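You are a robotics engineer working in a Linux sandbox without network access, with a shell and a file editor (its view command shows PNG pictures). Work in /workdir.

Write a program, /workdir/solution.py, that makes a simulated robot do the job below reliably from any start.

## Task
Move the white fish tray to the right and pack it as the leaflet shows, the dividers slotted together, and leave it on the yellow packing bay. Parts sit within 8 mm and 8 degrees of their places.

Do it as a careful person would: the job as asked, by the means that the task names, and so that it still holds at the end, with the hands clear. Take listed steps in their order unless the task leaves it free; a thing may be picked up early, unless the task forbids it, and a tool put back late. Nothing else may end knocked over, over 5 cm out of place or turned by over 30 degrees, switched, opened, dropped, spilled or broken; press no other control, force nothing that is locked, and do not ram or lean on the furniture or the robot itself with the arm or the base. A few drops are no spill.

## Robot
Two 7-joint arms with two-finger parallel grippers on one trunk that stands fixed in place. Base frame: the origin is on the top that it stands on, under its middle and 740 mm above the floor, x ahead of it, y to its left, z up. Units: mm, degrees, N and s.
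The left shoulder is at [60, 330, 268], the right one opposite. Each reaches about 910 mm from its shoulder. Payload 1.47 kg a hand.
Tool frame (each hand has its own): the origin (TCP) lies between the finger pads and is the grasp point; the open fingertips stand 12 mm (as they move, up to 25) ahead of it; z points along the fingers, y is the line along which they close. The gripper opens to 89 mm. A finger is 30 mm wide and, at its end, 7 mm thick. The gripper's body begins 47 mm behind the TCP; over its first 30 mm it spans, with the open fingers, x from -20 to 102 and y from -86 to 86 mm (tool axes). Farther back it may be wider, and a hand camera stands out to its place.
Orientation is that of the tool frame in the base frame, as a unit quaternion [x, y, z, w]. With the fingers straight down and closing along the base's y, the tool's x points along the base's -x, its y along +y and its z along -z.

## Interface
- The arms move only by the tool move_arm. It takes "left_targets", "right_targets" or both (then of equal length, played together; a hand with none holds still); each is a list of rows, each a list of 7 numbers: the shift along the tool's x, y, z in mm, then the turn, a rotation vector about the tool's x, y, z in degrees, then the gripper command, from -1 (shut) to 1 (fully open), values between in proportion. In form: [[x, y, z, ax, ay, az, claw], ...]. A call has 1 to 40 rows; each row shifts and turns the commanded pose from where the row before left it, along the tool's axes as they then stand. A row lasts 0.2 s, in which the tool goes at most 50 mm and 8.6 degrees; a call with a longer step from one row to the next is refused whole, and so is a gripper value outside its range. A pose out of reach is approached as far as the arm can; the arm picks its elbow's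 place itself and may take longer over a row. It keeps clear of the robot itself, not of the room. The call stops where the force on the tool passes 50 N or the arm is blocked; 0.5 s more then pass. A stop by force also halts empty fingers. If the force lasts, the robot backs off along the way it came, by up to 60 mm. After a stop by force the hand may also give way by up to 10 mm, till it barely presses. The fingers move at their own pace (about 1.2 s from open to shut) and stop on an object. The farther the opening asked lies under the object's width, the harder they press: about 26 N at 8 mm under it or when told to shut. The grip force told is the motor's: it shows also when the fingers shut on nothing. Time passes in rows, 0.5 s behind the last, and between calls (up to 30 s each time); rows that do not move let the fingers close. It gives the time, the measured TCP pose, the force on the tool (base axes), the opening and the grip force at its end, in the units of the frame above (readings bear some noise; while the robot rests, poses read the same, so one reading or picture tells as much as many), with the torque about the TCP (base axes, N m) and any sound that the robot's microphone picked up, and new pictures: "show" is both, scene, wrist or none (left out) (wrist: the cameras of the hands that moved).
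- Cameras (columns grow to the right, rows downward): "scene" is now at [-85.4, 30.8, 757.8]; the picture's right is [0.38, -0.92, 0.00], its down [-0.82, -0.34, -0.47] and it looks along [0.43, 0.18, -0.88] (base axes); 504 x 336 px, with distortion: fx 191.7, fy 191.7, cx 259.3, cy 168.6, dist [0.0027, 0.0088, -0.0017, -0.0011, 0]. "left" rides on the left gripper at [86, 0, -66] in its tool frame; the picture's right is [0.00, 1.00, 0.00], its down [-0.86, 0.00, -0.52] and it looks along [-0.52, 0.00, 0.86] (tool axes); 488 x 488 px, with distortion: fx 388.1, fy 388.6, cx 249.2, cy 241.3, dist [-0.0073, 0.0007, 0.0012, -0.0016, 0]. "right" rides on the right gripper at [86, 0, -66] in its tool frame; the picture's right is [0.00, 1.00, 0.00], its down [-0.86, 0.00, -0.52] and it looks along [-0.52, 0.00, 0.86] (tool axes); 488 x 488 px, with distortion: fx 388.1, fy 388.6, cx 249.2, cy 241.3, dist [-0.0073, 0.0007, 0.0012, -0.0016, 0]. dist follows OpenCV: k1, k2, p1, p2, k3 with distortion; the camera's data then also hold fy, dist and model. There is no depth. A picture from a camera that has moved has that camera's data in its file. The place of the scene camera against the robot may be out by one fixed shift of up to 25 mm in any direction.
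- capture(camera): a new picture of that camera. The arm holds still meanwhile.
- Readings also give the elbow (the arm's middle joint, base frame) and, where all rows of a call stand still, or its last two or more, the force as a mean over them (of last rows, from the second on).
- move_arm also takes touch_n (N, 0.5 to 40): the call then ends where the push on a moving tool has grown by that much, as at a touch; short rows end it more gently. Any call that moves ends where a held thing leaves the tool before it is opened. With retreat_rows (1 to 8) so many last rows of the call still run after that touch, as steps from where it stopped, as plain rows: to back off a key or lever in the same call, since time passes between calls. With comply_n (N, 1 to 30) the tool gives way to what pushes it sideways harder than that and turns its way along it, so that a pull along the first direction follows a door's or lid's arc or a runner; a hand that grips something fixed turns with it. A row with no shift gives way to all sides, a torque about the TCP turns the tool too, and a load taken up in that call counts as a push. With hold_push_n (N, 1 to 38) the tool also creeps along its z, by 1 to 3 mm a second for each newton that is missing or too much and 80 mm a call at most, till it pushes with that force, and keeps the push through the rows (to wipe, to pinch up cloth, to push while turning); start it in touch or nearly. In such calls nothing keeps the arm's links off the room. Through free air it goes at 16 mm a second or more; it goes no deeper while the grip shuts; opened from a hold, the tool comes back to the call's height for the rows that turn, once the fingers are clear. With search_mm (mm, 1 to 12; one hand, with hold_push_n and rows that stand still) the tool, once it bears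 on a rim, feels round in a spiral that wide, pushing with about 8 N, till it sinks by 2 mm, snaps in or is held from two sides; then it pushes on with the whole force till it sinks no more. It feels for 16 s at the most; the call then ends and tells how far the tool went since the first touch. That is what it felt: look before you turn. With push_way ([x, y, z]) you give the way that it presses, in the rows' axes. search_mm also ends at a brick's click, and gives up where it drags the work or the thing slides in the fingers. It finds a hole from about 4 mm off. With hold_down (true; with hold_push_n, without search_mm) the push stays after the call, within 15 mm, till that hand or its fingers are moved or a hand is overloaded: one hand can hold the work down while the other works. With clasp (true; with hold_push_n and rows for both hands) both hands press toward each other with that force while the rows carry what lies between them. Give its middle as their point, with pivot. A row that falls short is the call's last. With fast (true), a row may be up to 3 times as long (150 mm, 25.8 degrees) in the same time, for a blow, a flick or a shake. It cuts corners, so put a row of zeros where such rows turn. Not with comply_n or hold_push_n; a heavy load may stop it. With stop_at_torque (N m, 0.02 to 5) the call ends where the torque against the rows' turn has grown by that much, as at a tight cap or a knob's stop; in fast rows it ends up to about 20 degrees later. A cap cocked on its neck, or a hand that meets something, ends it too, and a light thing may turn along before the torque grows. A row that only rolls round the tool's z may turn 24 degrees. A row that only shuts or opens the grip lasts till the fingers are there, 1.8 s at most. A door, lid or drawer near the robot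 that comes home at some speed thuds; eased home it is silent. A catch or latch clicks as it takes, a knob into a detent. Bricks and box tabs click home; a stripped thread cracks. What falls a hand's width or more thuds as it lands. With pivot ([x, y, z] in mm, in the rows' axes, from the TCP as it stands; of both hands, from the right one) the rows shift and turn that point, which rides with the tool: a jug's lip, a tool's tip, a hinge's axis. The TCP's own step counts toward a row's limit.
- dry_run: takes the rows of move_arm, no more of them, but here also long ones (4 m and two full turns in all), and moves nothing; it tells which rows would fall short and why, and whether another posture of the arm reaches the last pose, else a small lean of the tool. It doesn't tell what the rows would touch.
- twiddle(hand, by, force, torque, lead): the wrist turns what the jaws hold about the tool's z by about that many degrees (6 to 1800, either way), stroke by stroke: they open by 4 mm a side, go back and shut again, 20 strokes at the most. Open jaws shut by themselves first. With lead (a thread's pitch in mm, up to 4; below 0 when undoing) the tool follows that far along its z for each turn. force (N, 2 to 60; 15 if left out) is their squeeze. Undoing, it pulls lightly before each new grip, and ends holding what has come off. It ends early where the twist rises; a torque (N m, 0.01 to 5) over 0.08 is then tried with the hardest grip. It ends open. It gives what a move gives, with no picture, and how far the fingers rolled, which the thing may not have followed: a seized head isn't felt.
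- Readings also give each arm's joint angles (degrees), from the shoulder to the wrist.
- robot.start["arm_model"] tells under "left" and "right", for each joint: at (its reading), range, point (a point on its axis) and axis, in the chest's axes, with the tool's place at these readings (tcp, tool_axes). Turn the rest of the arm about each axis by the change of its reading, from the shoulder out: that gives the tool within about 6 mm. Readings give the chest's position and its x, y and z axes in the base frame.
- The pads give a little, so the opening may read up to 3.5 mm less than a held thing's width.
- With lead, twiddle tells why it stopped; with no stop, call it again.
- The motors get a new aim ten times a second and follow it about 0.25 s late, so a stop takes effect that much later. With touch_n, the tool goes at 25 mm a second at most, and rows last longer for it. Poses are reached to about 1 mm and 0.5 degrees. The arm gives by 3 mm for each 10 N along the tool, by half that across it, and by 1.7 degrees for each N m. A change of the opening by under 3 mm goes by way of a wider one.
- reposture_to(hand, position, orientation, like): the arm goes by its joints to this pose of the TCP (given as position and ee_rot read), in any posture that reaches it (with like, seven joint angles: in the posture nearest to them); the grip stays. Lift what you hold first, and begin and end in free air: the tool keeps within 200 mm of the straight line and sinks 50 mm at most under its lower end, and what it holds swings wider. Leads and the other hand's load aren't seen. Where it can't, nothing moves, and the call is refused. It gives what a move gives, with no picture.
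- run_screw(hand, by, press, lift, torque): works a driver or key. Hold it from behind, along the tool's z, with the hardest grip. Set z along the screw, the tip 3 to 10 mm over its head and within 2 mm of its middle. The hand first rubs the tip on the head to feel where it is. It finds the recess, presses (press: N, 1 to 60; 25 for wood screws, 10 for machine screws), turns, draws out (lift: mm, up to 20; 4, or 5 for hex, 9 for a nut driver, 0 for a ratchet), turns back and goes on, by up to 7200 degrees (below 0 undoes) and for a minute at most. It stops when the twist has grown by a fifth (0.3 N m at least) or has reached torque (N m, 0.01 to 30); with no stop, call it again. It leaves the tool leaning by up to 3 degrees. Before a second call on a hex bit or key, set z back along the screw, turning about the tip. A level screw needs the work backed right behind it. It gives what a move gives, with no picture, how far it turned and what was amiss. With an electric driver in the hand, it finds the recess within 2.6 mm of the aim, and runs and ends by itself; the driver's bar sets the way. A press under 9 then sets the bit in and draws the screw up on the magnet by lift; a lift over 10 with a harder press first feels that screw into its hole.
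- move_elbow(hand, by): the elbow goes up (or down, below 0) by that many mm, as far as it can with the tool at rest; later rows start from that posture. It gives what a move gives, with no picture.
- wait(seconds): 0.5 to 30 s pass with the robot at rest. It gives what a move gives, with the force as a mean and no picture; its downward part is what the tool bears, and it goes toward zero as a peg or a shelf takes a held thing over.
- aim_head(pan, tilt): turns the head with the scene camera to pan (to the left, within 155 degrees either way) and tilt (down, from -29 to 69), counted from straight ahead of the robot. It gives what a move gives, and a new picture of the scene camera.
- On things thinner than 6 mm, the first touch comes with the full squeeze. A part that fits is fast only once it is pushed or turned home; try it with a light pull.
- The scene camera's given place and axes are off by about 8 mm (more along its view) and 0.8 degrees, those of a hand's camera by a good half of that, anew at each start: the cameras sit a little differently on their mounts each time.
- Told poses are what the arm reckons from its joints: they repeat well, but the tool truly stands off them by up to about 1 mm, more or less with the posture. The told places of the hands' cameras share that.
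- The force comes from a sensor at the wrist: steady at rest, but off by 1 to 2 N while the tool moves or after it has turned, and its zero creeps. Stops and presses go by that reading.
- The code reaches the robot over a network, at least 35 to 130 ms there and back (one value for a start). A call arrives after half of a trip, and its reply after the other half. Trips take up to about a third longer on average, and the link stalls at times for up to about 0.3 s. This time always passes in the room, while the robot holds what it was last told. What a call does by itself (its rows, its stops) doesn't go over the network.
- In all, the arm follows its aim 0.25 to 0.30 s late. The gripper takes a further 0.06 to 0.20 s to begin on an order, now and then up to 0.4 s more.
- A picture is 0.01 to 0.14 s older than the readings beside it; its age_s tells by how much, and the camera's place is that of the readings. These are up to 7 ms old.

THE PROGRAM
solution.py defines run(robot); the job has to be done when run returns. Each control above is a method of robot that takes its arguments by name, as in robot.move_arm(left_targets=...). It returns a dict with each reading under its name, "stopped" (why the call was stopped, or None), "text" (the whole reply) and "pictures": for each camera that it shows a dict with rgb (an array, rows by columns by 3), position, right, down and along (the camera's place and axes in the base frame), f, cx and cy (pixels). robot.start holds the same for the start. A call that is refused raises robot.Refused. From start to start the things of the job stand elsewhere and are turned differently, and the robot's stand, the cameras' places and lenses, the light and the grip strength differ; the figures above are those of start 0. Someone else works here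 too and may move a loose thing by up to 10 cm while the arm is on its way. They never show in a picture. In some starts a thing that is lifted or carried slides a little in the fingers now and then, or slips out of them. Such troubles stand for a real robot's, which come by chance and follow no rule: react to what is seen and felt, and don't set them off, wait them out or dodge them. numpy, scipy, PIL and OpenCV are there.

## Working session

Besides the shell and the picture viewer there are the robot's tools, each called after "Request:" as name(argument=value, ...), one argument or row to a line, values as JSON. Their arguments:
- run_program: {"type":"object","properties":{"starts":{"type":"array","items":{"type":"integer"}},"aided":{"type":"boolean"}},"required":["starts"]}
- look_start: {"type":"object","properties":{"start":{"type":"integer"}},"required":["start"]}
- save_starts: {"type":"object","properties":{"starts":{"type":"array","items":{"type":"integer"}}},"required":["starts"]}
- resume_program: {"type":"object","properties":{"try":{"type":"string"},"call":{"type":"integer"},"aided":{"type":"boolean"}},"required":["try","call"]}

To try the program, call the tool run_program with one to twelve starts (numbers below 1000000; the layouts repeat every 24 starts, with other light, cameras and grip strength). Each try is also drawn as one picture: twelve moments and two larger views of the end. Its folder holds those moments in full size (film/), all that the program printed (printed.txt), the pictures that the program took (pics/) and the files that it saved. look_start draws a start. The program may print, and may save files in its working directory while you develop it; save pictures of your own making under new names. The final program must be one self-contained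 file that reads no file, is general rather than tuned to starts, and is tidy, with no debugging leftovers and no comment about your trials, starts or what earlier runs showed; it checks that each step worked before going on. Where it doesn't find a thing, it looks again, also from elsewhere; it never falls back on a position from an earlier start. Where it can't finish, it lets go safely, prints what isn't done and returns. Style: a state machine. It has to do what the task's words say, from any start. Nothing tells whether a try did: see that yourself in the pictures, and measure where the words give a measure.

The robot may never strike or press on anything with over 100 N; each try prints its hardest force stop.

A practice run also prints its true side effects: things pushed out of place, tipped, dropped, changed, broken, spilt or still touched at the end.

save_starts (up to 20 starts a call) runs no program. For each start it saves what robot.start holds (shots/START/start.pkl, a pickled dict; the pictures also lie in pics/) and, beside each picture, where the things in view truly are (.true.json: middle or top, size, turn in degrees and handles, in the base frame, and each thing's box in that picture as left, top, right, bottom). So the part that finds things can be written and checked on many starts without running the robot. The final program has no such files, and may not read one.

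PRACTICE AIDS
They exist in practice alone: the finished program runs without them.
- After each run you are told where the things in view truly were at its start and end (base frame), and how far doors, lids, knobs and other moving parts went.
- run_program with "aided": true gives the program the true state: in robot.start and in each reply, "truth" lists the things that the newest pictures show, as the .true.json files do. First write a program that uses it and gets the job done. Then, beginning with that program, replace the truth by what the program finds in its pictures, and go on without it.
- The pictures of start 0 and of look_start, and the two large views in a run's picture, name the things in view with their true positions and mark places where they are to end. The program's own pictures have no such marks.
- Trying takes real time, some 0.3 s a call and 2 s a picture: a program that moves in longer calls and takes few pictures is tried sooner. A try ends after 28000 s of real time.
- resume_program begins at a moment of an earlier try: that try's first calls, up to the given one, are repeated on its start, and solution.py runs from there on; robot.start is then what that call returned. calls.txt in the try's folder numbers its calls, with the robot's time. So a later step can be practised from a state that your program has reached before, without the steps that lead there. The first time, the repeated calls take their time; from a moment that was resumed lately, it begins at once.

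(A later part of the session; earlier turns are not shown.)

```bash
cd /workdir && sed -n 1,620p solution.py
```

```text
"""Slide the fish tray onto the packing bay and pack it as the leaflet shows.

Units are mm, degrees and N. Things are found by fitting their outlines to colour edges.
"""
import itertools
import math
from collections import Counter
from contextlib import suppress

import cv2
import numpy as np
from scipy.optimize import least_squares
from scipy.spatial.transform import Rotation

UP = np.array([0.0, 0.0, 1.0])


# ---------------------------------------------------------------- geometry

class Pose:
    """A rigid frame: origin p and axes R."""

    def __init__(self, p=(0, 0, 0), R=np.eye(3)):
        self.p, self.R = np.array(p, float), np.array(R, float)

    def __matmul__(self, other):
        return Pose(self(other.p), self.R @ other.R)

    def __call__(self, points):
        return np.asarray(points, float) @ self.R.T + self.p

    def __add__(self, shift):
        return Pose(self.p + shift, self.R)

    def inverse(self):
        return Pose(-self.p @ self.R, self.R.T)

    def nudged(self, step):
        """This frame after a shift and a rotation vector in its own axes."""
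        return self @ Pose(step[:3], cv2.Rodrigues(np.radians(np.array(step[3:], float)))[0])

    def step_to(self, other):
        step = self.inverse() @ other
        return np.r_[step.p, Rotation.from_matrix(step.R).as_rotvec(degrees=True)]

    def at_height(self, z):
        return Pose([*self.p[:2], z], self.R)

    @property
    def level(self):
        return place(*self.p, self.yaw)

    @property
    def yaw(self):
        return math.degrees(math.atan2(self.R[1, 0], self.R[0, 0]))

    @property
    def tilt(self):
        return math.degrees(math.acos(np.clip(self.R[2, 2], -1, 1)))


def place(x=0.0, y=0.0, z=0.0, yaw=0.0, pitch=0.0, roll=0.0):
    """An upright frame; pitch raises its +x end, roll raises its +y side."""
    return Pose((x, y, z), Rotation.from_euler("ZXY", [yaw, roll, -pitch], degrees=True).as_matrix())


def ring(length, width, z, radius=0.0):
    """Points round a level rectangle with rounded corners."""
    arc = np.radians(np.linspace(0, 90, 5 if radius else 1))
    return [(sx * (length / 2 - radius + radius * math.cos(a)), sy * (width / 2 - radius + radius * math.sin(a)), z)
            for sx in (-1, 1) for sy in (-1, 1) for a in arc]


def lattice(size):
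    """Points spread evenly through a box of that size about the origin."""
    counts = np.ceil(np.array(size) / (12, 16, 9))
    return np.array(list(itertools.product(*((np.arange(n) + 0.5) / n - 0.5 for n in counts)))) * size


def facing(pose):
    """Of a thing's two equal poses, end for end, the one that points away from the robot."""
    return pose if abs(pose.yaw) <= 90 else pose @ place(yaw=180)


def agree(a, b, distance, angle):
    step = a.step_to(b)
    return np.linalg.norm(step[:3]) < distance and np.linalg.norm(step[3:]) < angle


def tip_reach(opening):
    """How far the fingertips stand ahead of the TCP."""
    return math.sqrt(55 ** 2 - (opening / 2 - 9) ** 2) - 30


# ---------------------------------------------------------------- things

class Kind:
    """A kind of thing. Its frame lies under its middle, x along its length.

    outlines: (colour, corners of a convex solid, 1 if the colour is inside it or -1 if around it).
    levels: heights at which its footprint shows the first outline's colour.
    bare: points that lack that colour, and so tell its top from its bottom.
    cue: a colour of it that stands out from the tray.
    """

    def __init__(self, name, size, levels, *outlines, bare=(), cue=None):
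        self.name, self.size, self.levels = name, size, levels
        self.outlines = [(colour, np.array(points, float), side) for colour, points, side in outlines]
        self.colour = outlines[0][0]
        self.bare, self.cue = np.array(list(bare), float), cue or self.colour
        self.middle = place(z=size[2] / 2)


TAPE, WALL = 14.3, 24.0
FILLET = ring(92.6, 52, 5.7, 10) + ring(91.6, 51.7, 26.4, 9.5) + ring(86.5, 46, 30, 7)
BRICK = ring(98, 53.4, 5, 5.5) + ring(97.2, 53.4, 19.5, 5.5) + ring(90.6, 48.5, 24, 4)
LABEL = ring(29.8, 29.8, 30)
UNDERSIDE = list(itertools.product((-36, -26, 26, 36), (-15, 0, 15), [0]))
LETTERING = list(itertools.product(range(-30, 31, 3), range(-12, 13, 3), [24]))
BAY = Kind("packing bay", (444, 320, 0), [0],
           ("yellow", ring(444, 320, 0), 1), ("yellow", ring(444 - 2 * TAPE, 320 - 2 * TAPE, 0), -1))
TRAY = Kind("fish tray", (400, 275, 110), [100],
            ("white", ring(400, 274, 7, 27) + ring(400.5, 275, 100, 27) + ring(380.5, 252, 110, 34), 1))
LONG = Kind("long divider", (344, 4, 70), [25, 64], ("green", ring(344, 4, 0) + ring(344, 4, 70), 1),
            bare=itertools.product((-58.4, 58.4), [0], range(40, 68, 4)))
SHORT = Kind("short divider", (219, 4, 70), [25, 64], ("yellow", ring(219, 4, 0) + ring(219, 4, 70), 1),
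             bare=itertools.product([0], [0], range(4, 32, 4)))
ICE = Kind("ice pack", (98, 54, 24), [20], ("blue", BRICK, 1), bare=LETTERING)
PACKED_ICE = Kind("ice pack", (98, 54, 24), [20], ("any blue", BRICK, 1), bare=LETTERING)
SALMON = Kind("salmon portion", (94, 52, 30), [24], ("orange", FILLET, 1), ("black", LABEL, 1), bare=UNDERSIDE)
COD = Kind("cod portion", (94, 52, 30), [24], ("cream", FILLET, 1), ("green", LABEL, 1), bare=UNDERSIDE, cue="green")
UPTURNED = Kind("upturned portion", (98, 56, 30), [30], ("grey", ring(98, 56, 30), 1))
DIVIDERS, PORTIONS = (LONG, SHORT), (SALMON, COD)


# ---------------------------------------------------------------- vision

TABLE_CHROMA = np.array([-0.235, 0.265])
HAND_CAMERA = Pose((86, 0, 66), np.array([[0, -1, 0], [-0.856, 0, 0.517], [-0.517, 0, -0.856]]).T)
MOUNT_PLAY = (3, 3, 4, 0.4, 0.4, 0.4)
ON_LEVEL = (50, 50, 0, 0, 0, 30)
CELL = 4.0


def sample(image, pixels, beyond=0.0):
    pixels = pixels.astype(np.float32)
    return cv2.remap(image, pixels[..., 0], pixels[..., 1], cv2.INTER_LINEAR, borderValue=beyond)


class Camera:
    """What is learnt about a camera: how it sits on its mount, and its colour cast."""

    def __init__(self):
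        self.mount = np.zeros(6)
        self.cast = None


class Picture:
    def __init__(self, data, camera, opening=None):
        self.data, self.camera = data, camera
        axes = np.column_stack([data["right"], data["down"], data["along"]])
        self.told = Pose(data["position"], Rotation.from_matrix(axes).as_matrix())
        self.rgb = cv2.GaussianBlur(np.asarray(data["rgb"], np.float32), (0, 0), 0.7)
        clipped = np.clip((self.rgb - 240) / 15, 0, 1)
        logs = np.log(self.rgb + 4) + 0.12 * clipped
        chroma = logs[..., ::2] - logs[..., 1:2]
        table = np.linalg.norm(chroma - TABLE_CHROMA, axis=2) < 0.25
        table &= self.rgb[..., 1] < 165
        self.table_light = np.median(self.rgb[table, 2]) if table.mean() > 0.08 else 0
        if camera.cast is None and self.table_light:
            camera.cast = np.median(chroma[table], axis=0) - TABLE_CHROMA
        self.chroma = chroma if camera.cast is None else chroma - camera.cast
        self.masks = {}
        self.clear = np.zeros(self.rgb.shape[:2], np.float32)
        self.clear[3:-3, 3:-3] = 1
        if opening is not None:
            self.hide_fingers(opening)

    def shade(self, points):
        """An image that is 1 where the convex solid with these corners shows."""
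        hull = cv2.convexHull(np.round(self.project(points)).astype(np.int32))
        return cv2.fillConvexPoly(np.zeros_like(self.clear), hull, 1)

    def hide(self, points):
        self.clear *= 1 - self.shade(points)

    def hide_all_but(self, points):
        self.clear *= self.shade(points)

    def hide_things(self, sightings):
        for seen in sightings:
            length, width, height = seen.kind.size
            self.hide(seen.pose(ring(length + 10, width + 8, -3) + ring(length + 10, width + 8, height + 3)))

    def hide_fingers(self, opening):
        hand = self.told @ HAND_CAMERA.inverse()
        for side in (-1, 1):
            self.hide(hand([(x, side * (opening / 2 + y), z - tip_reach(opening))
                            for x in (-17, 17) for y, z in ((-1, -1), (9, -1), (16, 8), (-1, 50), (36, 50))]))

    def hide_tape(self, bay):
        """Keeps the bay's tape from passing for a yellow divider."""
        corners = np.array(ring(BAY.size[0] - TAPE, BAY.size[1] - TAPE, 0))
        for strip in ([0, 1], [1, 3], [3, 2], [2, 0]):
            self.hide(bay(np.vstack(corners[strip, None] + ring(TAPE + 6, TAPE + 6, 0))))

    def project(self, points, mount=None):
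        eye = self.told.nudged(self.camera.mount if mount is None else mount)
        ahead = (points - eye.p) @ eye.R
        x, y = np.moveaxis(np.clip(ahead[..., :2] / np.maximum(ahead[..., 2:], 1), -50, 50), -1, 0)
        k1, k2, p1, p2, k3 = self.data.get("dist", np.zeros(5))
        rr = x * x + y * y
        bent = rr < 3
        swell = rr * (k1 + rr * (k2 + rr * k3))
        u = x + bent * (x * swell + 2 * p1 * x * y + p2 * (rr + 2 * x * x))
        v = y + bent * (y * swell + 2 * p2 * x * y + p1 * (rr + 2 * y * y))
        return np.stack([self.data["f"] * u + self.data["cx"],
                         self.data.get("fy", self.data["f"]) * v + self.data["cy"]], -1)

    def mask(self, colour):
        if colour not in self.masks:
            red, blue = self.chroma[..., 0], self.chroma[..., 1]
            light = self.rgb.max(axis=2)
            bright = light > np.clip(1.4 * self.table_light, 180, 240)
            glare = self.rgb.min(axis=2) > np.where(light > 247, 195, 235)
            mask = {
                "yellow": lambda: (blue < 0.1 * (light > 200) - 0.5) & (red > -0.15) & (red < 0.36) & (light > 45),
                "green": lambda: (red < -0.27) & (blue < -0.08) & (light > 25),
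                "orange": lambda: (red > 0.3) & (red + 0.55 * blue > 0.08) & (light > 50),
                "blue": lambda: (red < -0.42) & (blue > 0.05) & (light > 40) | (red < -0.2) & (blue > 0.1) & bright,
                "any blue": lambda: (blue - red > 0.3) & (blue > 0.08),
                "black": lambda: (abs(red) < 0.25) & (abs(blue) < 0.25) & (light < 150),
                "grey": lambda: (abs(blue - red - 0.08) < 0.15) & (red > -0.15) & (light < 150),
                "white": lambda: (abs(red) < 0.12) & (abs(blue) < 0.13) & (light > 70) | glare,
                "cream": lambda: (abs(red - 0.06) < 0.13) & (abs(blue + 0.14) < 0.2) & (light > 85) | glare,
            }[colour]().astype(np.uint8)
            if colour == "orange":
                mask = cv2.morphologyEx(mask, cv2.MORPH_CLOSE, np.ones((5, 5), np.uint8))
                cv2.drawContours(mask, cv2.findContours(mask, cv2.RETR_EXTERNAL, cv2.CHAIN_APPROX_SIMPLE)[0], -1, 1, -1)
            self.masks[colour] = mask.astype(np.float32)
        return self.masks[colour]

    def likelihood(self, colour):
        """The colour's mask, softened, and undecided where the view is not clear."""
        return 0.5 + (cv2.GaussianBlur(self.mask(colour), (0, 0), 0.8) - 0.5) * self.clear


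class Edges:
    """Points along one outline of a thing, matched with the colour edges of one picture."""

    def __init__(self, picture, outline, pose, reach):
        colour, corners, side = outline
        pixels = picture.project(pose(corners))
        hull = cv2.convexHull(pixels.astype(np.float32), returnPoints=False)[:, 0]
        points, normals = [], []
        for a, b in zip(hull, np.roll(hull, -1)):
            run = pixels[b] - pixels[a]
            length = np.linalg.norm(run) + 1e-6
            count = int(np.clip(max(length / 4, min(length, 24 / len(hull))), 1, 80))
            points.append(corners[a] + np.outer((np.arange(count) + 0.5) / count, corners[b] - corners[a]))
            normals.append(np.tile(side * np.array([run[1], -run[0]]) / length, (count, 1)))
        points, normals = np.vstack(points), np.vstack(normals)
        expected = picture.project(pose(points))
        offsets = np.arange(-reach - 2, reach + 2.1, 0.5)
        lines = expected[:, None] + offsets[:, None] * normals[:, None]
        shades = 100 * picture.chroma if colour == "any blue" else picture.rgb
        shades, inside, clear = (sample(image, lines) for image in (shades, picture.mask(colour), picture.clear))
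        slope = np.linalg.norm(shades[:, 4:-2] - shades[:, 2:-4], axis=2)
        before, here, after = slope[:, :-2], slope[:, 1:-1], slope[:, 2:]
        merit = here * (here >= before) * (here > after) * (here > 4)
        merit *= (inside[:, :-8] - inside[:, 8:] > 0.4) * (clear[:, 4:-4] > 0.99)
        best = np.arange(len(points)), np.argmax(merit / (1 + (offsets[4:-4] / reach) ** 2), axis=1)
        peak = 0.25 * (after - before)[best] / np.maximum((2 * here - before - after)[best], 1e-6)
        found = merit[best] > 0
        self.picture, self.points, self.normals = picture, points[found], normals[found]
        self.pixels = (expected + (offsets[4:-4][best[1]] + peak)[:, None] * normals)[found]
        self.total, self.in_view = len(points), int((clear[:, len(offsets) // 2] > 0.99).sum())

    def misses(self, pose, mount=None):
        return np.sum((self.picture.project(pose(self.points), mount) - self.pixels) * self.normals, axis=1)


class Sighting:
    """A thing as it is believed to lie. freedom: how far each of its six coordinates may be off."""

    def __init__(self, kind, pose, freedom=ON_LEVEL):
        self.kind, self.pose, self.freedom = kind, pose, np.array(freedom, float)
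        self.match = self.in_view = self.cover = 0.0

    @property
    def turns(self):
        """The quarter turns about its length from its top to its uppermost face."""
        return round(math.atan2(-self.pose.R[2, 1], self.pose.R[2, 2]) / (math.pi / 2)) % 4

    @property
    def width(self):
        return self.kind.size[1 + self.turns % 2]

    @property
    def depth(self):
        return self.kind.size[2 - self.turns % 2]

    @property
    def face(self):
        """The frame on the middle of its uppermost face."""
        return facing(self.pose @ self.kind.middle @ place(roll=90 * self.turns) @ place(z=self.depth / 2))

    def doubt(self, pictures):
        """How much of its colour shows where it should be bare."""
        points = self.pose(self.kind.bare)
        return np.mean([sample(p.likelihood(self.kind.colour), p.project(points)[None]) for p in pictures])


def fit(sightings, pictures, reaches=(14, 8, 4, 2), cameras=()):
    """Refines the sightings, and the mounts of the given cameras, till outlines and edges agree."""
    guesses = [s.pose for s in sightings]
    scales = np.array([s.freedom for s in sightings] + [MOUNT_PLAY for _ in cameras])
    free = scales > 0

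    def unpack(x):
        steps = np.zeros(scales.shape)
        steps[free] = x * scales[free]
        return [g.nudged(step) for g, step in zip(guesses, steps)], dict(zip(cameras, steps[len(guesses):]))

    def residuals(x):
        poses, mounts = unpack(x)
        misses = np.concatenate([e.misses(pose, mounts.get(e.picture.camera))
                                 for pose, group in zip(poses, edges) for e in group]) / (reach / 4)
        return np.r_[np.sign(misses) * np.sqrt(np.log1p(misses ** 2)), x]

    x = np.zeros(free.sum())
    for reach in reaches:
        edges = [[Edges(picture, outline, s.pose, reach) for outline in s.kind.outlines for picture in pictures]
                 for s in sightings]
        x = least_squares(residuals, x, method="lm", xtol=1e-4, ftol=1e-4, x_scale=1.0).x
        poses, mounts = unpack(x)
        for s, pose in zip(sightings, poses):
            s.pose = pose
        for camera, mount in mounts.items():
            camera.mount = mount
    for s, group in zip(sightings, edges):
        counts = np.array([((abs(e.misses(s.pose)) < 0.75 * reach).sum(), e.in_view, e.total) for e in group])
        hits, in_view, total = counts.reshape(-1, len(pictures), 3).sum(axis=1).T
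        s.match, s.in_view = np.mean(hits / np.maximum(in_view, 8)), in_view.sum() / total.sum()
    return sightings[0]


def align(sighting, pictures, spread, floor=-math.inf, rounds=16, count=400):
    """Moves a rough sighting, by about the spread, to where it covers most of its colour and least else."""
    kind, guess, best = sighting.kind, sighting.pose @ sighting.kind.middle, np.zeros((1, 6))
    size, body = np.array(kind.size), lattice(kind.size)
    views = [(picture, picture.likelihood(kind.colour)) for picture in pictures]
    chance = np.random.default_rng(0)
    for share in np.geomspace(1, 0.02, rounds):
        steps = np.vstack([best, chance.choice(best, count) + share * chance.normal(size=(count, 6)) * spread])
        middles = guess.p + steps[:, :3] @ guess.R.T
        axes = guess.R @ Rotation.from_rotvec(steps[:, 3:], degrees=True).as_matrix()
        points = middles[:, None] + body @ axes.swapaxes(1, 2)
        covers = np.array([sample(image, picture.project(points), 0.5).mean(axis=1) for picture, image in views])
        sights = np.array([np.einsum("ni,nij->nj", picture.told.p - middles, axes) for picture in pictures])
        areas = abs(sights) @ (1 / size) / np.linalg.norm(sights, axis=2) ** 3
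        sunk = np.maximum(floor - points[..., 2].min(axis=1), 0)
        order = np.argsort(np.sum(areas * (0.5 + 0.02 * sunk - covers), axis=0))
        best = steps[order[:count // 25]]
    sighting.pose, sighting.cover = guess.nudged(best[0]) @ kind.middle.inverse(), covers[:, order[0]].mean()
    return sighting


def ground(area, height=0.0, border=0.0):
    """A level grid of points over area = (x from, x to, y from, y to)."""
    xs, ys = (np.arange(low - border, high + border, CELL) for low, high in (area[:2], area[2:]))
    return np.stack(np.meshgrid(xs, ys, [height], indexing="ij"), -1)[:, :, 0]


def footprint(kind, yaw):
    """A kernel that answers 1 to the kind's footprint, standing clear, in a view from above."""
    length, width = kind.size[0], max(kind.size[1], 1.5 * CELL)
    half = math.ceil((math.hypot(length, width) / 2 + 25) / CELL)
    grid = np.mgrid[-half:half + 1, -half:half + 1].T.swapaxes(0, 1) * CELL @ place(yaw=yaw).R[:2, :2]
    outside = np.max(abs(grid) - [length / 2, width / 2], axis=2)
    body, margin = outside < 0, (outside > 7) & (outside < 19)
    if kind is TRAY:
        body &= outside > -WALL
    if kind is BAY:
        body, margin = body & (outside > -TAPE), margin | (abs(outside + TAPE + 13) < 6)
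    return (body / body.sum() - margin / margin.sum()).astype(np.float32)


def search(kind, picture, area, yaws, count=1):
    """The likeliest rough poses of things of a kind that stand on the table within the area."""
    points = ground(area, border=kind.size[0] / 2 + 40)
    mask = picture.mask(kind.colour) * picture.clear
    above = np.min([sample(mask, picture.project(points + level * UP)) for level in kind.levels], axis=0)
    answers = np.array([cv2.filter2D(above, -1, footprint(kind, yaw), borderType=cv2.BORDER_CONSTANT) for yaw in yaws])
    best = answers.max(axis=0) * np.all((points[..., :2] >= area[::2]) & (points[..., :2] <= area[1::2]), axis=2)
    poses = []
    while len(poses) < count and best.max() > 0.12:
        i, j = np.unravel_index(best.argmax(), best.shape)
        poses.append(place(*points[i, j], yaws[answers[:, i, j].argmax()]))
        near = abs(poses[-1].inverse()(points)[..., :2]) < (0.95 * kind.size[0], 0.7 * kind.size[1] + 15)
        best[near.all(axis=2)] = 0
    return poses


def patches(colour, picture, area, height=30.0):
    """The middles of a colour's patches within the area, turned along their length, the largest first."""
    points = ground(area, height)
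    above = (sample(picture.mask(colour) * picture.clear, picture.project(points)) > 0.5).astype(np.uint8)
    count, labels = cv2.connectedComponents(cv2.dilate(above, np.ones((3, 3))))
    groups = sorted((points[labels * above == label] for label in range(1, count)), key=len, reverse=True)
    poses = []
    for group in groups:
        if len(group) >= 15:
            middle, (length, width), yaw = cv2.minAreaRect(group[:, :2].astype(np.float32))
            poses.append(place(*middle, height, yaw + 90 * (width > length)))
    return poses


def find_standing(kind, picture, area, count=1, least=0.5):
    """Sightings of things of a kind that stand upright on the table or in the rack."""
    found = []
    for pose in search(kind, picture, area, np.arange(-90, 90, 2 if kind in DIVIDERS else 6), count):
        if kind in DIVIDERS:
            seen = align(Sighting(kind, pose + 4 * UP, (1, 3, 0, 0, 0, 1)), [picture], (30, 3, 0, 0, 0, 1))
            if seen.cover > 0.9:
                found.append(fit([seen], [picture], (6, 4, 2)))
        else:
            found.append(fit([Sighting(kind, pose)], [picture]))
    return [seen for seen in found if seen.match > least and seen.in_view > 0.6]


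def find_lying(kind, pictures, area, floor=0.0):
    """The best sighting of a thing of a kind, whichever way up it lies, or None."""
    def merit(seen):
        return seen.match + 0.3 * seen.in_view - seen.doubt(pictures) + 0.03 * seen.pose.R[2, 2]

    roughs = patches(kind.colour, pictures[0], area, floor + 30)[:4]
    if kind.cue != kind.colour:
        roughs += [rough @ place(yaw=yaw) for rough in patches(kind.cue, pictures[0], area)[:2] for yaw in (0, 90)]
    found = []
    for rough, roll in itertools.product(roughs, (0, 60, 120) if kind in DIVIDERS else (0, 90)):
        guess = Sighting(kind, rough @ place(roll=roll) @ kind.middle.inverse())
        seen = align(guess, pictures, (20, 20, 20, 20, 10, 10), floor)
        if seen.cover > 0.5:
            for flip in (0, 180):
                pose = seen.pose @ kind.middle @ place(roll=flip) @ kind.middle.inverse()
                found.append(fit([Sighting(kind, pose, (3, 3, 3, 3, 2, 2))], pictures, (8, 4, 2)))
    return max((seen for seen in found if seen.match > 0.5 and seen.in_view > 0.3), key=merit, default=None)


def find_toppled(kind, pictures, area):
    """The sighting of a portion that rests upside down or on its side, its label out of view, or None."""
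    on_side = Kind(kind.name, (94, 24, 56), [50], (kind.colour, ring(91, 24, 50, 3), 1))
    found = [fit([seen], pictures) for picture in pictures for seen in find_standing(UPTURNED, picture, area, 2)]
    found = [seen for seen in found if seen.match > 0.6] or find_standing(on_side, pictures[0], area, 3, 0.65)
    if not found:
        return None
    best = max(found, key=lambda seen: seen.match)
    if best.kind is UPTURNED:
        return Sighting(kind, best.pose @ place(z=30, roll=180))
    ways = [Sighting(kind, best.pose @ place(z=28, roll=roll) @ place(z=-18)) for roll in (90, -90)]
    return min(ways, key=lambda seen: seen.doubt(pictures))


# ---------------------------------------------------------------- arms

FLIP = np.array([1.0, -1.0, -1.0])
FULL_OPENING = 88.9
SHOULDER = (60.0, 330.0)
CLEAR_HEIGHT = 200.0


class Setback(Exception):
    """A step did not work out."""


def viewpoint(target, distance, yaw=0.0, pitch=20.0, roll=0.0):
    """The hand pose from which its camera looks at the target."""
    hand = place(yaw=yaw, pitch=pitch, roll=roll)
    return hand + (np.asarray(target, float) - (hand @ HAND_CAMERA)(distance * UP))


class Arm:
    """One arm. Its hand frame is the tool frame turned over: x toward the camera, z up the wrist.

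    held: the pose, in the hand frame, of the part that it holds.
    """

    def __init__(self, robot, side):
        self.robot, self.side = robot, side
        self.camera = Camera()
        self.asked_opening = FULL_OPENING
        self.held = None
        self.read(robot.start)

    def read(self, reply):
        axes = Rotation.from_quat(reply[self.side + "_ee_rot"]).as_matrix()
        self.pose = Pose(reply[self.side + "_position"], axes * FLIP)
        self.opening = reply[self.side + "_gripper_width"]
        return reply.get("stopped")

    def play(self, steps, **options):
        claw = min(1.0, 2 * self.asked_opening / FULL_OPENING - 1)
        rows = [[*map(float, step * np.tile(FLIP, 2)), float(claw)] for step in steps]
        for first in range(0, len(rows), 40):
            stopped = self.read(self.robot.move_arm(**{self.side + "_targets": rows[first:first + 40]}, **options))
            if stopped:
                return stopped
        return None

    def steps(self, goals, stride, swing):
        poses = [self.pose]
        for goal in goals:
            start = poses[-1]
            whole = start.step_to(goal)
            count = max(1, math.ceil(np.linalg.norm(whole[:3]) / stride), math.ceil(np.linalg.norm(whole[3:]) / swing))
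            poses += [start.nudged(whole * i / count) for i in range(1, count + 1)]
        return [a.step_to(b) for a, b in zip(poses, poses[1:])]

    def move(self, *goals, stride=35.0, swing=7.0, exact=False):
        """Goes through free air by way of the goals."""
        stopped = self.play(self.steps(goals, stride, swing))
        for _ in range(2):
            if stopped or agree(self.pose, goals[-1], *((1, 0.6) if exact else (5, 2))):
                break
            stopped = self.play(self.steps(goals[-1:], stride, swing))
        if stopped:
            raise Setback(stopped)
        if not agree(self.pose, goals[-1], *((2.5, 1.5) if exact else (25, 6))):
            raise Setback(f"the {self.side} arm does not reach its goal")

    def feel(self, *goals, stride=3.0, swing=2.0, force=4.0):
        """Goes gently by way of the goals; False if the hand meets something on the way."""
        for goal in goals:
            touched = None
            while stopped := self.play(self.steps([goal], stride, swing), touch_n=force):
                if "as was asked" not in stopped:
                    raise Setback(stopped)
                if touched is not None and np.linalg.norm(self.pose.p - goal.p) > touched - 1.5:
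                    return False
                touched, stride = np.linalg.norm(self.pose.p - goal.p), min(stride, 1.5)
        return True

    def rise(self, height):
        if self.pose.p[2] < height:
            self.move(self.pose.at_height(height), stride=20)

    def back_off(self):
        self.move(self.pose @ place(z=30), stride=8)
        self.rise(CLEAR_HEIGHT)

    def unwind(self, goal):
        """Goes to the goal by the joints, ending with the elbow up and the forearm untwisted."""
        sign = -1 if self.side == "left" else 1
        bearing = math.degrees(math.atan2(goal.p[1] + sign * SHOULDER[1], goal.p[0] - SHOULDER[0]))
        turn = Rotation.from_matrix(goal.R * FLIP).as_quat().tolist()
        posture = [sign * bearing, -15, 0, 120, 0, 75, sign * (bearing - goal.yaw)]
        try:
            self.read(self.robot.reposture_to(hand=self.side, position=goal.p.tolist(), orientation=turn, like=posture))
        except self.robot.Refused:
            self.move(goal)

    def grip(self, opening):
        self.asked_opening = opening
        stopped = self.play([np.zeros(6)] * 2)
        if stopped:
            raise Setback(stopped)

    def take(self, part, width):
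        self.grip(max(width - 7, 0))
        if not -3 < self.opening - width < 5:
            raise Setback(f"the fingers missed the {part.kind.name}")
        held = self.pose.inverse() @ part.pose
        self.held = held + (0, -held(part.kind.middle.p)[1], 0)

    @property
    def still_holds(self):
        return self.opening > self.asked_opening + 2

    def carry(self, *poses, exact=False):
        """Moves the held part by way of the poses."""
        self.move(*(pose @ self.held.inverse() for pose in poses), stride=22, swing=6, exact=exact)
        if not self.still_holds:
            raise Setback("the part has slipped out of the fingers")

    def let_go(self, room):
        """Opens a crack first, so that a thin part settles between the fingers instead of toppling."""
        self.held, width = None, self.opening
        if room > 7:
            self.grip(width + 3.5)
        self.grip(width + room)
        self.back_off()

    def drag(self, start, *goals):
        """Sets the shut fingertips down at the start and, pressing lightly, slides them by way of the goals."""
        hand = start @ place(z=tip_reach(0))
        self.asked_opening = 0
        self.move(hand @ place(z=220), hand @ place(z=130))
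        self.feel(hand @ place(z=-15), stride=5)
        steps = self.steps([goal @ start.inverse() @ self.pose for goal in goals], 2, 2)
        self.play([np.zeros(6)] * 3 + steps, hold_push_n=4, push_way=(-self.pose.R[2] * FLIP).tolist(), touch_n=15)
        self.back_off()

    def look(self):
        return Picture(self.robot.capture(camera=self.side)["pictures"][self.side], self.camera, self.opening)


# ---------------------------------------------------------------- the job

FLOOR, RIM = 21.0, 110.0
MOUTH = ring(342, 218, RIM, 20)
TRAY_GRIP = place(0, -125, 88)
SLOT, COLUMN, ROW = 58.4, 116.7, 56.5
LEAFLET = [
    (LONG, place(0, 0, FLOOR)),
    (SHORT, place(SLOT, 0, FLOOR, 90)), (SHORT, place(-SLOT, 0, FLOOR, 90)),
    (ICE, place(0, -ROW, FLOOR)), (ICE, place(0, ROW, FLOOR)),
    (SALMON, place(COLUMN, -ROW, FLOOR)), (SALMON, place(-COLUMN, ROW, FLOOR)),
    (COD, place(COLUMN, ROW, FLOOR)), (COD, place(-COLUMN, -ROW, FLOOR)),
]
```

```bash
cd /workdir && sed -n 620,900p solution.py
```

```text
]
IN_TRAY = {ICE: PACKED_ICE}
WELL_SEATED = (6.0, 6.5)
FOOT_RADIUS = 81.5
NEAREST, FARTHEST = 170.0, 620.0
KNUCKLE_HEIGHT = 72.0
PARKED = place(330, -420, 330)
# Where to look, to the left of the bay's middle: the dividers' rack, the packs, and the place that the tray came from.
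RACK, STOCK, SPARE = 230.0, 390.0, -340.0


def around(point, reach):
    return max(point[0] - reach, NEAREST), min(point[0] + reach, FARTHEST), point[1] - reach, point[1] + reach


def grasp(part, along=0.0, pitch=0.0):
    """The hand's pose for gripping a part across its uppermost face."""
    face = part.face if part.face.tilt > 6 else part.face.level
    depth = 20 if part.width < 10 else 15
    return face @ place(along, 0, 7 - depth, pitch=pitch) @ place(z=tip_reach(part.width) - 7)


def push_point(kind, offset):
    """Where the fingertips bear on a pack that is that far off: its top is slippery, so mostly on its shoulder."""
    if abs(offset[1]) < 2 and abs(offset[5]) < 4:
        return Pose()
    side, askew = np.sign(offset[1]), np.clip(offset[5] / 6, -1, 1)
    return place(22 * side * askew, side * kind.size[1] / 2, roll=16 * side) @ place(y=7 * side)


def hand_pitch(seat):
    """The hand leans forward over the near cells, so that the elbow need not fold to its limit."""
    return -15 * (seat.p[0] < 0)


def hand_gap(kind):
    """How far from a part's middle each hand grips when both hold it."""
    return min(35.0, kind.size[0] / 4)


class Job:
    """The state machine: each state is a method that returns the next one."""

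    def __init__(self, robot):
        self.robot = robot
        self.left, self.right = Arm(robot, "left"), Arm(robot, "right")
        self.bay = self.tray = None
        self.leeway = 0.0
        self.step = 0
        self.placed, self.fallen = {}, set()
        self.part = self.first_hold = self.missed = None
        self.tries = Counter()

    def run(self):
        state = self.prepare
        while state:
            try:
                state = state()
            except (Setback, self.robot.Refused) as trouble:
                print(f"{state.__name__}: {trouble}")
                state = self.recover if self.may_try("recover", 40) else self.finish

    def may_try(self, what, limit):
        self.tries[what] += 1
        return self.tries[what] <= limit

    @property
    def kind(self):
        return LEAFLET[self.step][0]

    @property
    def seat(self):
        return LEAFLET[self.step][1]

    @property
    def berth(self):
        """Where the tray belongs: as near the bay's middle as the left arm's foot allows, less any leeway."""
        overlap = SHOULDER[0] + FOOT_RADIUS + TRAY.size[0] / 2 - self.bay.p[0]
        return self.bay + (max(overlap, 0), -self.leeway, 0)

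    @property
    def missing(self):
        """The kinds of the parts that were fetched but are not in their places, the latest first."""
        steps = [step for step in range(len(LEAFLET)) if self.tries[step] and step not in self.placed]
        return list(dict.fromkeys(LEAFLET[step][0] for step in reversed(steps)))

    # ---- states of the job

    def prepare(self):
        self.left.rise(400)
        self.right.rise(330)
        self.left.unwind(place(400, 560, 380, pitch=10))
        self.right.unwind(PARKED)
        return self.find_bay

    def find_bay(self):
        """Finds the bay, and from several views of its tape how the left camera sits."""
        if not self.may_try("bay", 3):
            return self.finish
        for y in (250, 400, 100):
            self.left.move(viewpoint((340, y, 0), 520))
            pictures = [self.left.look()]
            rough = search(BAY, pictures[0], around((340, y), 200), np.arange(-20, 21, 2))
            if not rough:
                continue
            middle, corner = rough[0].p, rough[0]((190, 110, 0))
            for view in (viewpoint(middle, 400, 85, 0), viewpoint(corner, 290, 60, 10),
                         viewpoint(corner, 290, -40, 10), viewpoint(middle, 400, -85, 0)):
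                self.left.move(view)
                pictures.append(self.left.look())
            bay = fit([Sighting(BAY, rough[0])], pictures, (20, 12, 6, 3, 2), [self.left.camera])
            if bay.match > 0.45:
                self.bay = bay.pose
                for seen in find_standing(LONG, pictures[0], around(self.bay.p, 260)):
                    self.make_room(seen, seen.pose.p)
                return self.inspect
        raise Setback("the packing bay is not to be seen")

    def inspect(self):
        """Looks at the tray and what is in it, and picks the next thing to do."""
        top_view = self.locate_tray()
        if not agree(self.tray, self.berth, 7 if self.placed else 5, 2) and self.may_try("tray", 16):
            return self.move_tray
        side_view = self.watch()
        fit([Sighting(TRAY, self.tray, np.zeros(6))], [side_view], cameras=[self.right.camera])
        self.check_seats(top_view, side_view)
        for step, seen in self.placed.items():
            kind, seat = LEAFLET[step]
            astray = kind not in DIVIDERS and not agree(seen.pose, self.tray @ seat, *WELL_SEATED)
            if astray and not self.leeway and self.may_try(("nudge", step), 5):
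                self.part = Sighting(kind, seen.pose)
                return self.nudge
        if len(self.placed) == len(LEAFLET):
            return self.finish
        self.step = min(set(range(len(LEAFLET))) - set(self.placed))
        if not self.may_try(self.step, 20):
            return self.finish
        top_view.hide_things(self.placed.values())
        if any(patches(IN_TRAY.get(kind, kind).cue, top_view, around(self.tray.p, 220)) for kind in self.missing):
            return self.search_tray
        return self.find_part

    def move_tray(self):
        """Slides the tray along the table by its wall, pinched lightly since the foam is brittle."""
        arm = self.right
        arm.asked_opening = 50
        self.left.move(viewpoint(self.tray.p + (0, 30, 0), 540, 60, 15))
        for _ in range(4):
            aimed = self.tray @ TRAY_GRIP
            arm.move(aimed.at_height(CLEAR_HEIGHT), aimed.at_height(RIM + 35), exact=True)
            self.track_tray(self.left.look())
            if agree(aimed, self.tray @ TRAY_GRIP, 4, 2):
                break
        if not arm.feel(self.tray @ TRAY_GRIP):
            raise Setback("the fingers met the tray's rim")
        self.track_tray(self.left.look())
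        if not agree(arm.pose, self.tray @ TRAY_GRIP, 6, 3):
            raise Setback("the tray has moved")
        arm.grip(WALL + 6)
        arm.grip(WALL - 2)
        if not agree(self.tray, self.berth, 20, 4):
            short = self.berth + (8, -15, 0)
            squared = short + (0, 0.8 * (self.tray.p[1] - short.p[1]), 0)
            pace = 3 if self.placed else 10
            arm.move(squared @ TRAY_GRIP, stride=pace, swing=pace / 5)
            self.left.move(viewpoint(self.berth.p, 540, 60, 15))
            arm.move(short @ TRAY_GRIP, stride=pace)
        for _ in range(3):
            self.tray = (arm.pose @ TRAY_GRIP.inverse()).level.at_height(0)
            self.track_tray(self.left.look())
            if agree(self.tray, self.berth, 1.2, 0.5):
                break
            arm.feel(self.berth @ self.tray.inverse() @ arm.pose, swing=0.5, force=max(4, len(self.placed)))
        arm.grip(50)
        arm.rise(CLEAR_HEIGHT)
        self.take_watch()
        return self.inspect

    def find_part(self):
        """Looks over the table for the part that the leaflet shows next."""
        kind = self.kind
        if kind in self.fallen or self.tries[self.step] % 4 == 0:
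            return self.search_table
        first = (0, RACK - 40) if kind in DIVIDERS else (0, STOCK)
        for number, (ahead, left) in enumerate([first, (60, STOCK - 100), (-60, STOCK + 80), (0, SPARE)]):
            target = self.beside_bay(left) + (ahead, 0, 0)
            picture = self.survey(kind, viewpoint(target, 480, pitch=26), unwind=not number)
            found = [s for s in find_standing(kind, picture, around(target, 300), 4) if not self.in_tray(s)]
            found = [s for s in found if s.match * s.in_view > 0.65 * max(t.match * t.in_view for t in found)]
            if found:
                handy = self.tray((2 * self.seat.p[0] * (kind not in DIVIDERS), 0, 0))
                self.part = min(found, key=lambda s: np.linalg.norm(s.pose.p - handy))
                return self.inspect if self.make_room(self.part, self.part.pose.p) else self.approach
        return self.search_table

    def approach(self):
        """Hovers over the part and looks at it again from close by."""
        arm, thin = self.left, self.kind in DIVIDERS
        arm.asked_opening = self.part.width + 14
        for _ in range(4):
            aimed, hand = self.part.pose, self.part_grasp()
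            arm.move(hand.at_height(CLEAR_HEIGHT + 40), hand + (100 if thin else 70) * UP)
            self.part = fit([Sighting(self.kind, aimed, (0, 5, 0, 0, 0, 2) if thin else ON_LEVEL)], [arm.look()])
            if self.part.match < 0.5:
                break
            if agree(aimed, self.part.pose, 6, 4):
                return self.pick
        raise Setback(f"the {self.kind.name} is not where it was")

    def pick(self):
        """Grips the part and lifts it. Beside a flat one, the fingertips feel for what it lies on."""
        arm, part, hand = self.left, self.part, self.part_grasp()
        if self.missed and agree(self.missed, part.face, 5, 10):
            return self.jostle
        self.missed = part.face
        arm.asked_opening = part.width + 14
        above = hand @ place(z=35)
        if not agree(arm.pose, above, 90, 10):
            arm.move(above + 150 * UP, above + 80 * UP)
        if not arm.feel(above, stride=5) or not arm.feel(hand):
            depth = tip_reach(arm.opening) - part.face.inverse()(arm.pose.p)[2]
            if depth < min(part.depth - 5, 8):
                raise Setback(f"the fingers have no room beside the {part.kind.name}")
            arm.move(arm.pose @ place(z=tip_reach(part.width) - tip_reach(arm.opening) - 1))
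        if not part.turns:
            part.pose = facing(part.pose)
        arm.take(part, part.width)
        self.first_hold, self.missed = arm.held, None
        arm.move(arm.pose @ place(z=25), stride=8)
        height = RIM + part.depth + (110 if part.pose.tilt > 6 else 20)
        arm.carry(part.face.level.at_height(height) @ part.face.inverse() @ part.pose)
        return self.deliver()

    def slot_in(self):
        """Lowers a divider past the rim askew, where its ends have room, then squares it and seats it."""
        arm = self.left
        askew = place(yaw=10 if self.kind is LONG else -15)
        arm.carry(self.tray @ place(z=RIM + 15, yaw=20))
        side_view = self.watch()
        self.track_tray(side_view)
        self.check_hold(side_view, (8, 4, 2))
        seat = self.tray @ self.seat
        arm.carry(seat.at_height(RIM + 20) @ askew, seat.at_height(RIM + 6) @ askew, exact=True)
        way = [seat.at_height(RIM - 9) @ askew, seat.at_height(RIM - 9)]
        if not arm.feel(*(pose @ arm.held.inverse() for pose in way), stride=1.5, swing=1):
            raise Setback(f"the {self.kind.name} met the rim")
        arm.carry(way[-1], exact=True)
        arm.feel(seat.at_height(FLOOR - 4) @ arm.held.inverse(), stride=2, force=5)
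        if (arm.pose @ arm.held).p[2] > FLOOR + 11:
            raise Setback(f"the {self.kind.name} does not go home")
        arm.let_go(18)
        if self.kind is SHORT:
            self.leeway = 0.0
        return self.inspect

    def lay_in(self):
        """Lowers a pack as far into its cell as the knuckles allow, leaning away from the wall."""
        arm = self.left
        lean = place(roll=math.copysign(4, self.seat.p[1]))
        arm.carry((self.tray @ self.seat).at_height(RIM + 20) @ lean)
        self.track_tray(self.watch())
        self.check_hold(arm.look(), (30, 16, 8, 4))
        seat = self.tray @ self.seat @ lean
        arm.carry(seat.at_height(RIM + 20), seat.at_height(RIM + 8), exact=True)
        lowest = (seat @ arm.held.inverse()).at_height(KNUCKLE_HEIGHT + 3 * (self.seat.p[0] < 0))
        if not arm.feel(lowest):
            if arm.pose.p[2] > lowest.p[2] + 8:
                raise Setback(f"the {self.kind.name} does not go into its cell")
            arm.move(arm.pose + 3 * UP)
        self.track_tray(self.watch())
        if not agree(seat, self.tray @ self.seat @ lean, 4, 3):
            raise Setback("the tray has moved")
        arm.let_go(5)
        self.leeway = 0.0
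        return self.inspect

    # ---- states for parts that have fallen or lie badly

    def search_tray(self):
        """Finds what lies out of place in the tray, and how to get at it."""
        self.tries["amend", self.step] += 1
```

```bash
cd /workdir && sed -n 900,1180p solution.py
```

```text
        self.tries["amend", self.step] += 1
        pictures = self.look_around(TRAY, self.tray.p)
        for picture in pictures:
            picture.hide_all_but(self.tray(TRAY.outlines[0][1]))
            picture.hide_things(self.placed.values())
        for kind in self.missing:
            self.part = part = find_lying(IN_TRAY.get(kind, kind), pictures, around(self.tray.p, 220), FLOOR)
            if not part:
                continue
            part.kind = kind
            if part.face.p[2] + abs(part.face.R[2, 0]) * kind.size[0] / 2 > FLOOR + 50:
                return self.pick
            if kind in DIVIDERS and self.placed:
                self.part, self.missed = self.placed[max(self.placed)], None
                return self.pick
            if kind in DIVIDERS and abs(part.face.p[1] - self.tray.p[1]) < 18:
                return self.pick
            return self.nudge
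        return self.find_part

    def search_table(self):
        """Finds the next part on the table, however it lies."""
        for left in (RACK, STOCK, SPARE) if self.kind in DIVIDERS else (STOCK, RACK, SPARE):
            target = self.beside_bay(left)
            pictures = self.look_around(self.kind, target)
            for picture in pictures:
                picture.hide(self.tray(MOUTH))
            area = around(target, 260)
            self.part = part = find_lying(self.kind, pictures, area)
            if not part and self.kind in PORTIONS:
                self.part = part = find_toppled(self.kind, pictures, area)
            if not part:
                continue
            if self.make_room(part, part.face.p):
                return self.inspect
            propped = part.depth < 10 and abs(part.face.R[2, 1]) > 0.2 and part.face.p[2] < 28
            return self.jostle if propped else self.pick
        if self.may_try(("uncover", self.step), 1):
            self.leeway = 100.0
            raise Setback(f"no {self.kind.name} is to be seen, unless the tray hides it")
        self.leeway = 0.0
        self.fallen.discard(self.kind)
        raise Setback(f"no {self.kind.name} is to be seen")

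    def nudge(self):
        """Slides a pack to the middle of its cell, or a flat divider to the middle of the tray."""
        face = self.part.face.level
        if self.part.kind in DIVIDERS:
            aside = face.p[1] - self.tray.p[1]
            start = place(*face.p, roll=0.25 * aside) + (0, -0.25 * aside, 0)
            self.left.drag(start, start + (self.tray.p - face.p) * (1, 1, 0))
            return self.inspect
        for kind, seat in LEAFLET:
            goal = (self.tray @ seat).at_height(face.p[2])
            if kind is self.part.kind and agree(face, goal, 50, 95):
                touch = push_point(kind, goal.step_to(face)) @ place(pitch=hand_pitch(seat))
                self.left.drag(face @ touch, goal @ touch)
                return self.inspect
        print(f"The {self.part.kind.name} lies in another cell, where the fingers cannot grip it")
        return self.finish

    def jostle(self):
        """Makes room for the fingers: pushes a pack one way or the other, rakes a divider off what it leans on."""
        part, face = self.part, self.part.face
        beyond_rack = face.p[1] > self.beside_bay(RACK + 45)[1]
        distance = 30 if beyond_rack or self.in_tray(part) else 65
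        if part.kind not in DIVIDERS:
            side, distance = (1 if self.tries["jostle", self.step] % 2 else -1), 25
        elif abs(face.R[2, 1]) > 0.2:
            side = np.sign(face.R[2, 1] if part.turns % 2 else -face.R[2, 1])
        else:
            side = -1 if beyond_rack else np.sign(face.p[1] - self.tray.p[1])
        shift = face.level.R @ (0, -side * distance, 0)
        if not self.make_room(part, face.p + shift):
            self.missed = None
            self.tries["jostle", self.step] += 1
            behind = place(*face((0, side * part.width / 2, 0)), face.yaw, roll=20 * side) @ place(y=11 * side)
            self.left.drag(behind, behind + shift)
        return self.inspect

    def hand_over(self):
        """Turns the part's top toward the right hand, which takes it the right way up."""
        top = self.left.held.R[:, 2]
        spot = place(*self.beside_bay(SPARE + 100) + 260 * UP, yaw=18)
        turn = place(yaw=-90 * (top[1] > 0.7))
        self.right.unwind(PARKED)
        self.left.move(spot.at_height(self.left.pose.p[2]), spot @ turn, spot @ turn @ turn,
                       spot @ place(roll=-45 if abs(top[1]) > 0.7 else -90) @ turn @ turn, stride=20, swing=5)
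        pose = facing(self.left.pose @ self.left.held)
        upright = Sighting(self.part.kind, Pose())
        along = pose.inverse()(self.left.pose.p)[0]
        hand = pose @ grasp(upright, along - math.copysign(2 * hand_gap(upright.kind), along))
        self.right.asked_opening = upright.width + 18
        self.right.move(hand @ place(z=120), hand @ place(z=35), exact=True)
        if not self.right.feel(hand):
            raise Setback(f"the right hand met the {upright.kind.name}")
        self.right.take(Sighting(upright.kind, pose), upright.width)
        self.left.let_go(7)
        self.left.move(self.left.pose + (0, 100, 60))
        self.left.unwind(viewpoint(self.beside_bay(RACK / 2), 520, pitch=22))
        return self.set_aside

    def set_aside(self):
        """Puts the held part down level on a free part of the table, to be picked afresh."""
        arm = self.right if self.right.held else self.left
        if arm is self.left:
            self.right.unwind(PARKED)
        held = Sighting(self.part.kind, arm.held)
        spot = place(*self.beside_bay(SPARE - 45 * (self.tries["aside"] % 3))) + held.depth * UP
        self.tries["aside"] += 1
        hand = spot @ held.face.inverse()
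        arm.move(hand + (RIM + 20) * UP, hand + 75 * UP, stride=22, exact=True)
        arm.feel(hand + -12 * UP, stride=2, force=5)
        arm.let_go(14)
        self.leeway = 0.0
        return self.inspect

    def recover(self):
        """After a setback: goes on with what a hand still holds, else frees the hands and looks again."""
        for arm in (self.right, self.left):
            if arm.held:
                arm.grip(arm.asked_opening)
                if not arm.still_holds:
                    arm.held = None
                    self.fallen.add(self.part.kind)
            if not arm.held and arm.pose.p[2] < CLEAR_HEIGHT - 10:
                arm.grip(arm.opening + 6)
                arm.move(arm.pose @ place(z=40), stride=10)
        for arm in (self.right, self.left):
            arm.rise(CLEAR_HEIGHT)
        if self.left.held and self.may_try(("deliver", self.step, self.tries[self.step]), 1):
            return self.deliver()
        if self.left.held or self.right.held:
            return self.set_aside
        self.right.unwind(PARKED)
        return self.inspect if self.bay else self.find_bay

    def finish(self):
        """Sets down what is still held, takes the hands clear and tells what is not done."""
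        for arm in (self.right, self.left):
            with suppress(Setback, self.robot.Refused):
                if arm.held:
                    arm.feel(arm.pose.at_height(tip_reach(arm.opening)))
                if arm.held or arm.pose.p[2] < CLEAR_HEIGHT - 10:
                    arm.let_go(8)
        self.leeway = 0.0
        if not (self.tray and agree(self.tray, self.berth, 15, 5)):
            print("Not done: the tray is not on the packing bay")
        for step, (kind, seat) in enumerate(LEAFLET):
            if step not in self.placed or not agree(self.placed[step].pose, self.tray @ seat, 8, 8):
                print(f"Not done: part {step + 1} ({kind.name}) is not in its place")
        return None

    # ---- choices

    def beside_bay(self, left):
        return np.array([self.berth.p[0], self.bay.p[1] + left, 0.0])

    def in_tray(self, seen):
        return np.all(abs((self.tray.inverse() @ seen.pose @ seen.kind.middle).p[:2]) < np.array(TRAY.size[:2]) / 2)

    def make_room(self, part, spot):
        """Has the tray slid aside if the knuckles could not pass it to grip the part at that spot."""
        needed = 53 if part.width < 10 else 92
        gap = self.berth.inverse()(spot)[1] - TRAY.size[1] / 2
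        if self.tray and self.in_tray(part) or not -TRAY.size[1] / 2 < gap < needed:
            return False
        self.leeway += needed + 10 - gap
        return True

    def part_grasp(self):
        """How to grip the part, so that the hand has room where the part is to go."""
        slope = self.part.face.R[2, 0]
        if self.part.turns and abs(slope) > 0.15:
            return grasp(self.part, math.copysign(min(85, self.part.kind.size[0] / 2 - 23), slope))
        if self.part.turns:
            return grasp(self.part, hand_gap(self.part.kind))
        if self.part.kind in DIVIDERS:
            return grasp(self.part, 28 * (self.part.kind is SHORT))
        return grasp(self.part, pitch=hand_pitch(self.seat))

    def deliver(self):
        """The state that deals with the part in the left hand."""
        if self.part.turns:
            return self.hand_over
        if self.part.kind is not self.kind or self.part in self.placed.values():
            return self.set_aside
        return self.slot_in if self.kind in DIVIDERS else self.lay_in

    # ---- looks

    def survey(self, kind, view, unwind=False):
        """A picture by the left camera, fit for seeking a thing of that kind."""
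        if view.p[1] < self.right.pose.p[1] + 220:
            self.right.unwind(PARKED)
        self.left.asked_opening = FULL_OPENING
        if unwind:
            self.left.unwind(view)
        else:
            self.left.move(view)
        picture = self.left.look()
        if kind is SHORT:
            picture.hide_tape(self.bay)
        return picture

    def look_around(self, kind, target):
        views = viewpoint(target, 480, pitch=26), viewpoint(target, 460, 65, 10), viewpoint(target, 460, -45, 15)
        return [self.survey(kind, view, unwind=view is views[0]) for view in views]

    def locate_tray(self):
        """Finds the tray with the left camera and returns the picture that shows it."""
        spots = [self.beside_bay(left) for left in (-220, 0, -380)]
        for spot in ([self.tray.p] if self.tray else []) + spots:
            picture = self.survey(TRAY, viewpoint(spot, 520, pitch=22))
            with suppress(Setback):
                self.track_tray(picture)
                return picture
        raise Setback("the tray is not to be seen")

    def track_tray(self, picture):
        found = [fit([Sighting(TRAY, self.tray)], [picture])] if self.tray else []
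        if not found or found[0].match < 0.6:
            found += find_standing(TRAY, picture, (150, 520, -300, 420), least=0.4)
        best = max(found, key=lambda seen: seen.match, default=None)
        if not best or best.match < 0.4 or best.in_view < 0.6:
            raise Setback("the tray is not where it was")
        self.tray = facing(best.pose)

    def take_watch(self):
        """Puts the right hand where its camera sees the tray from the side."""
        view = viewpoint(self.tray.p + 90 * UP, 480, -62, -22)
        if not agree(self.right.pose, view, 10, 3):
            self.right.asked_opening = FULL_OPENING
            self.right.move(view)

    def watch(self):
        self.take_watch()
        return self.right.look()

    def check_seats(self, top_view, side_view):
        """Notes which parts are in their places."""
        for picture in (top_view, side_view):
            picture.hide_all_but(self.tray(MOUTH))
        self.placed = {}
        for step, (kind, seat) in enumerate(LEAFLET):
            goal = Sighting(kind, self.tray @ seat)
            if kind in PORTIONS:
                top_view.hide_things(self.placed.values())
            if kind in DIVIDERS:
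                seen = fit([Sighting(kind, goal.pose, (0, 3, 3, 0, 0, 2))], [top_view, side_view], (8, 4, 2))
                seen.pose.p[2] = max(seen.pose.p[2], FLOOR)
                limits = (4.5, 2) if step == self.step == 0 else (8, 5)
            else:
                seen = fit([Sighting(IN_TRAY.get(kind, kind), goal.pose, (8, 8, 0, 0, 0, 8))], [top_view])
                limits = (25, 25) if seen.match > 0.5 or self.tries["amend", step] > 3 else WELL_SEATED
            if seen.match > 0.28 and agree(seen.pose, goal.pose, *limits):
                self.placed[step] = seen

    def check_hold(self, picture, reaches):
        """Measures how the part has slid in the left hand."""
        arm = self.left
        expected = arm.pose @ arm.held
        seen = Sighting(IN_TRAY.get(self.kind, self.kind), expected, (3, 0.5, 3, 0.3, 2, 0.3))
        if self.kind in DIVIDERS:
            align(seen, [picture], (20, 0, 5, 0, 4, 0))
        if fit([seen], [picture], reaches).match < 0.3:
            raise Setback(f"the {self.kind.name} is not in the hand as it should be")
        arm.held = arm.held.nudged(expected.step_to(seen.pose) * (1, 0, 1, 0, 1, 0))
        slide = self.first_hold.inverse().step_to(arm.held.inverse())
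        if abs(slide[0]) > 14 or abs(slide[4]) > 12:
            raise Setback(f"the {self.kind.name} has slid too far in the fingers")


def run(robot):
    Job(robot).run()
```

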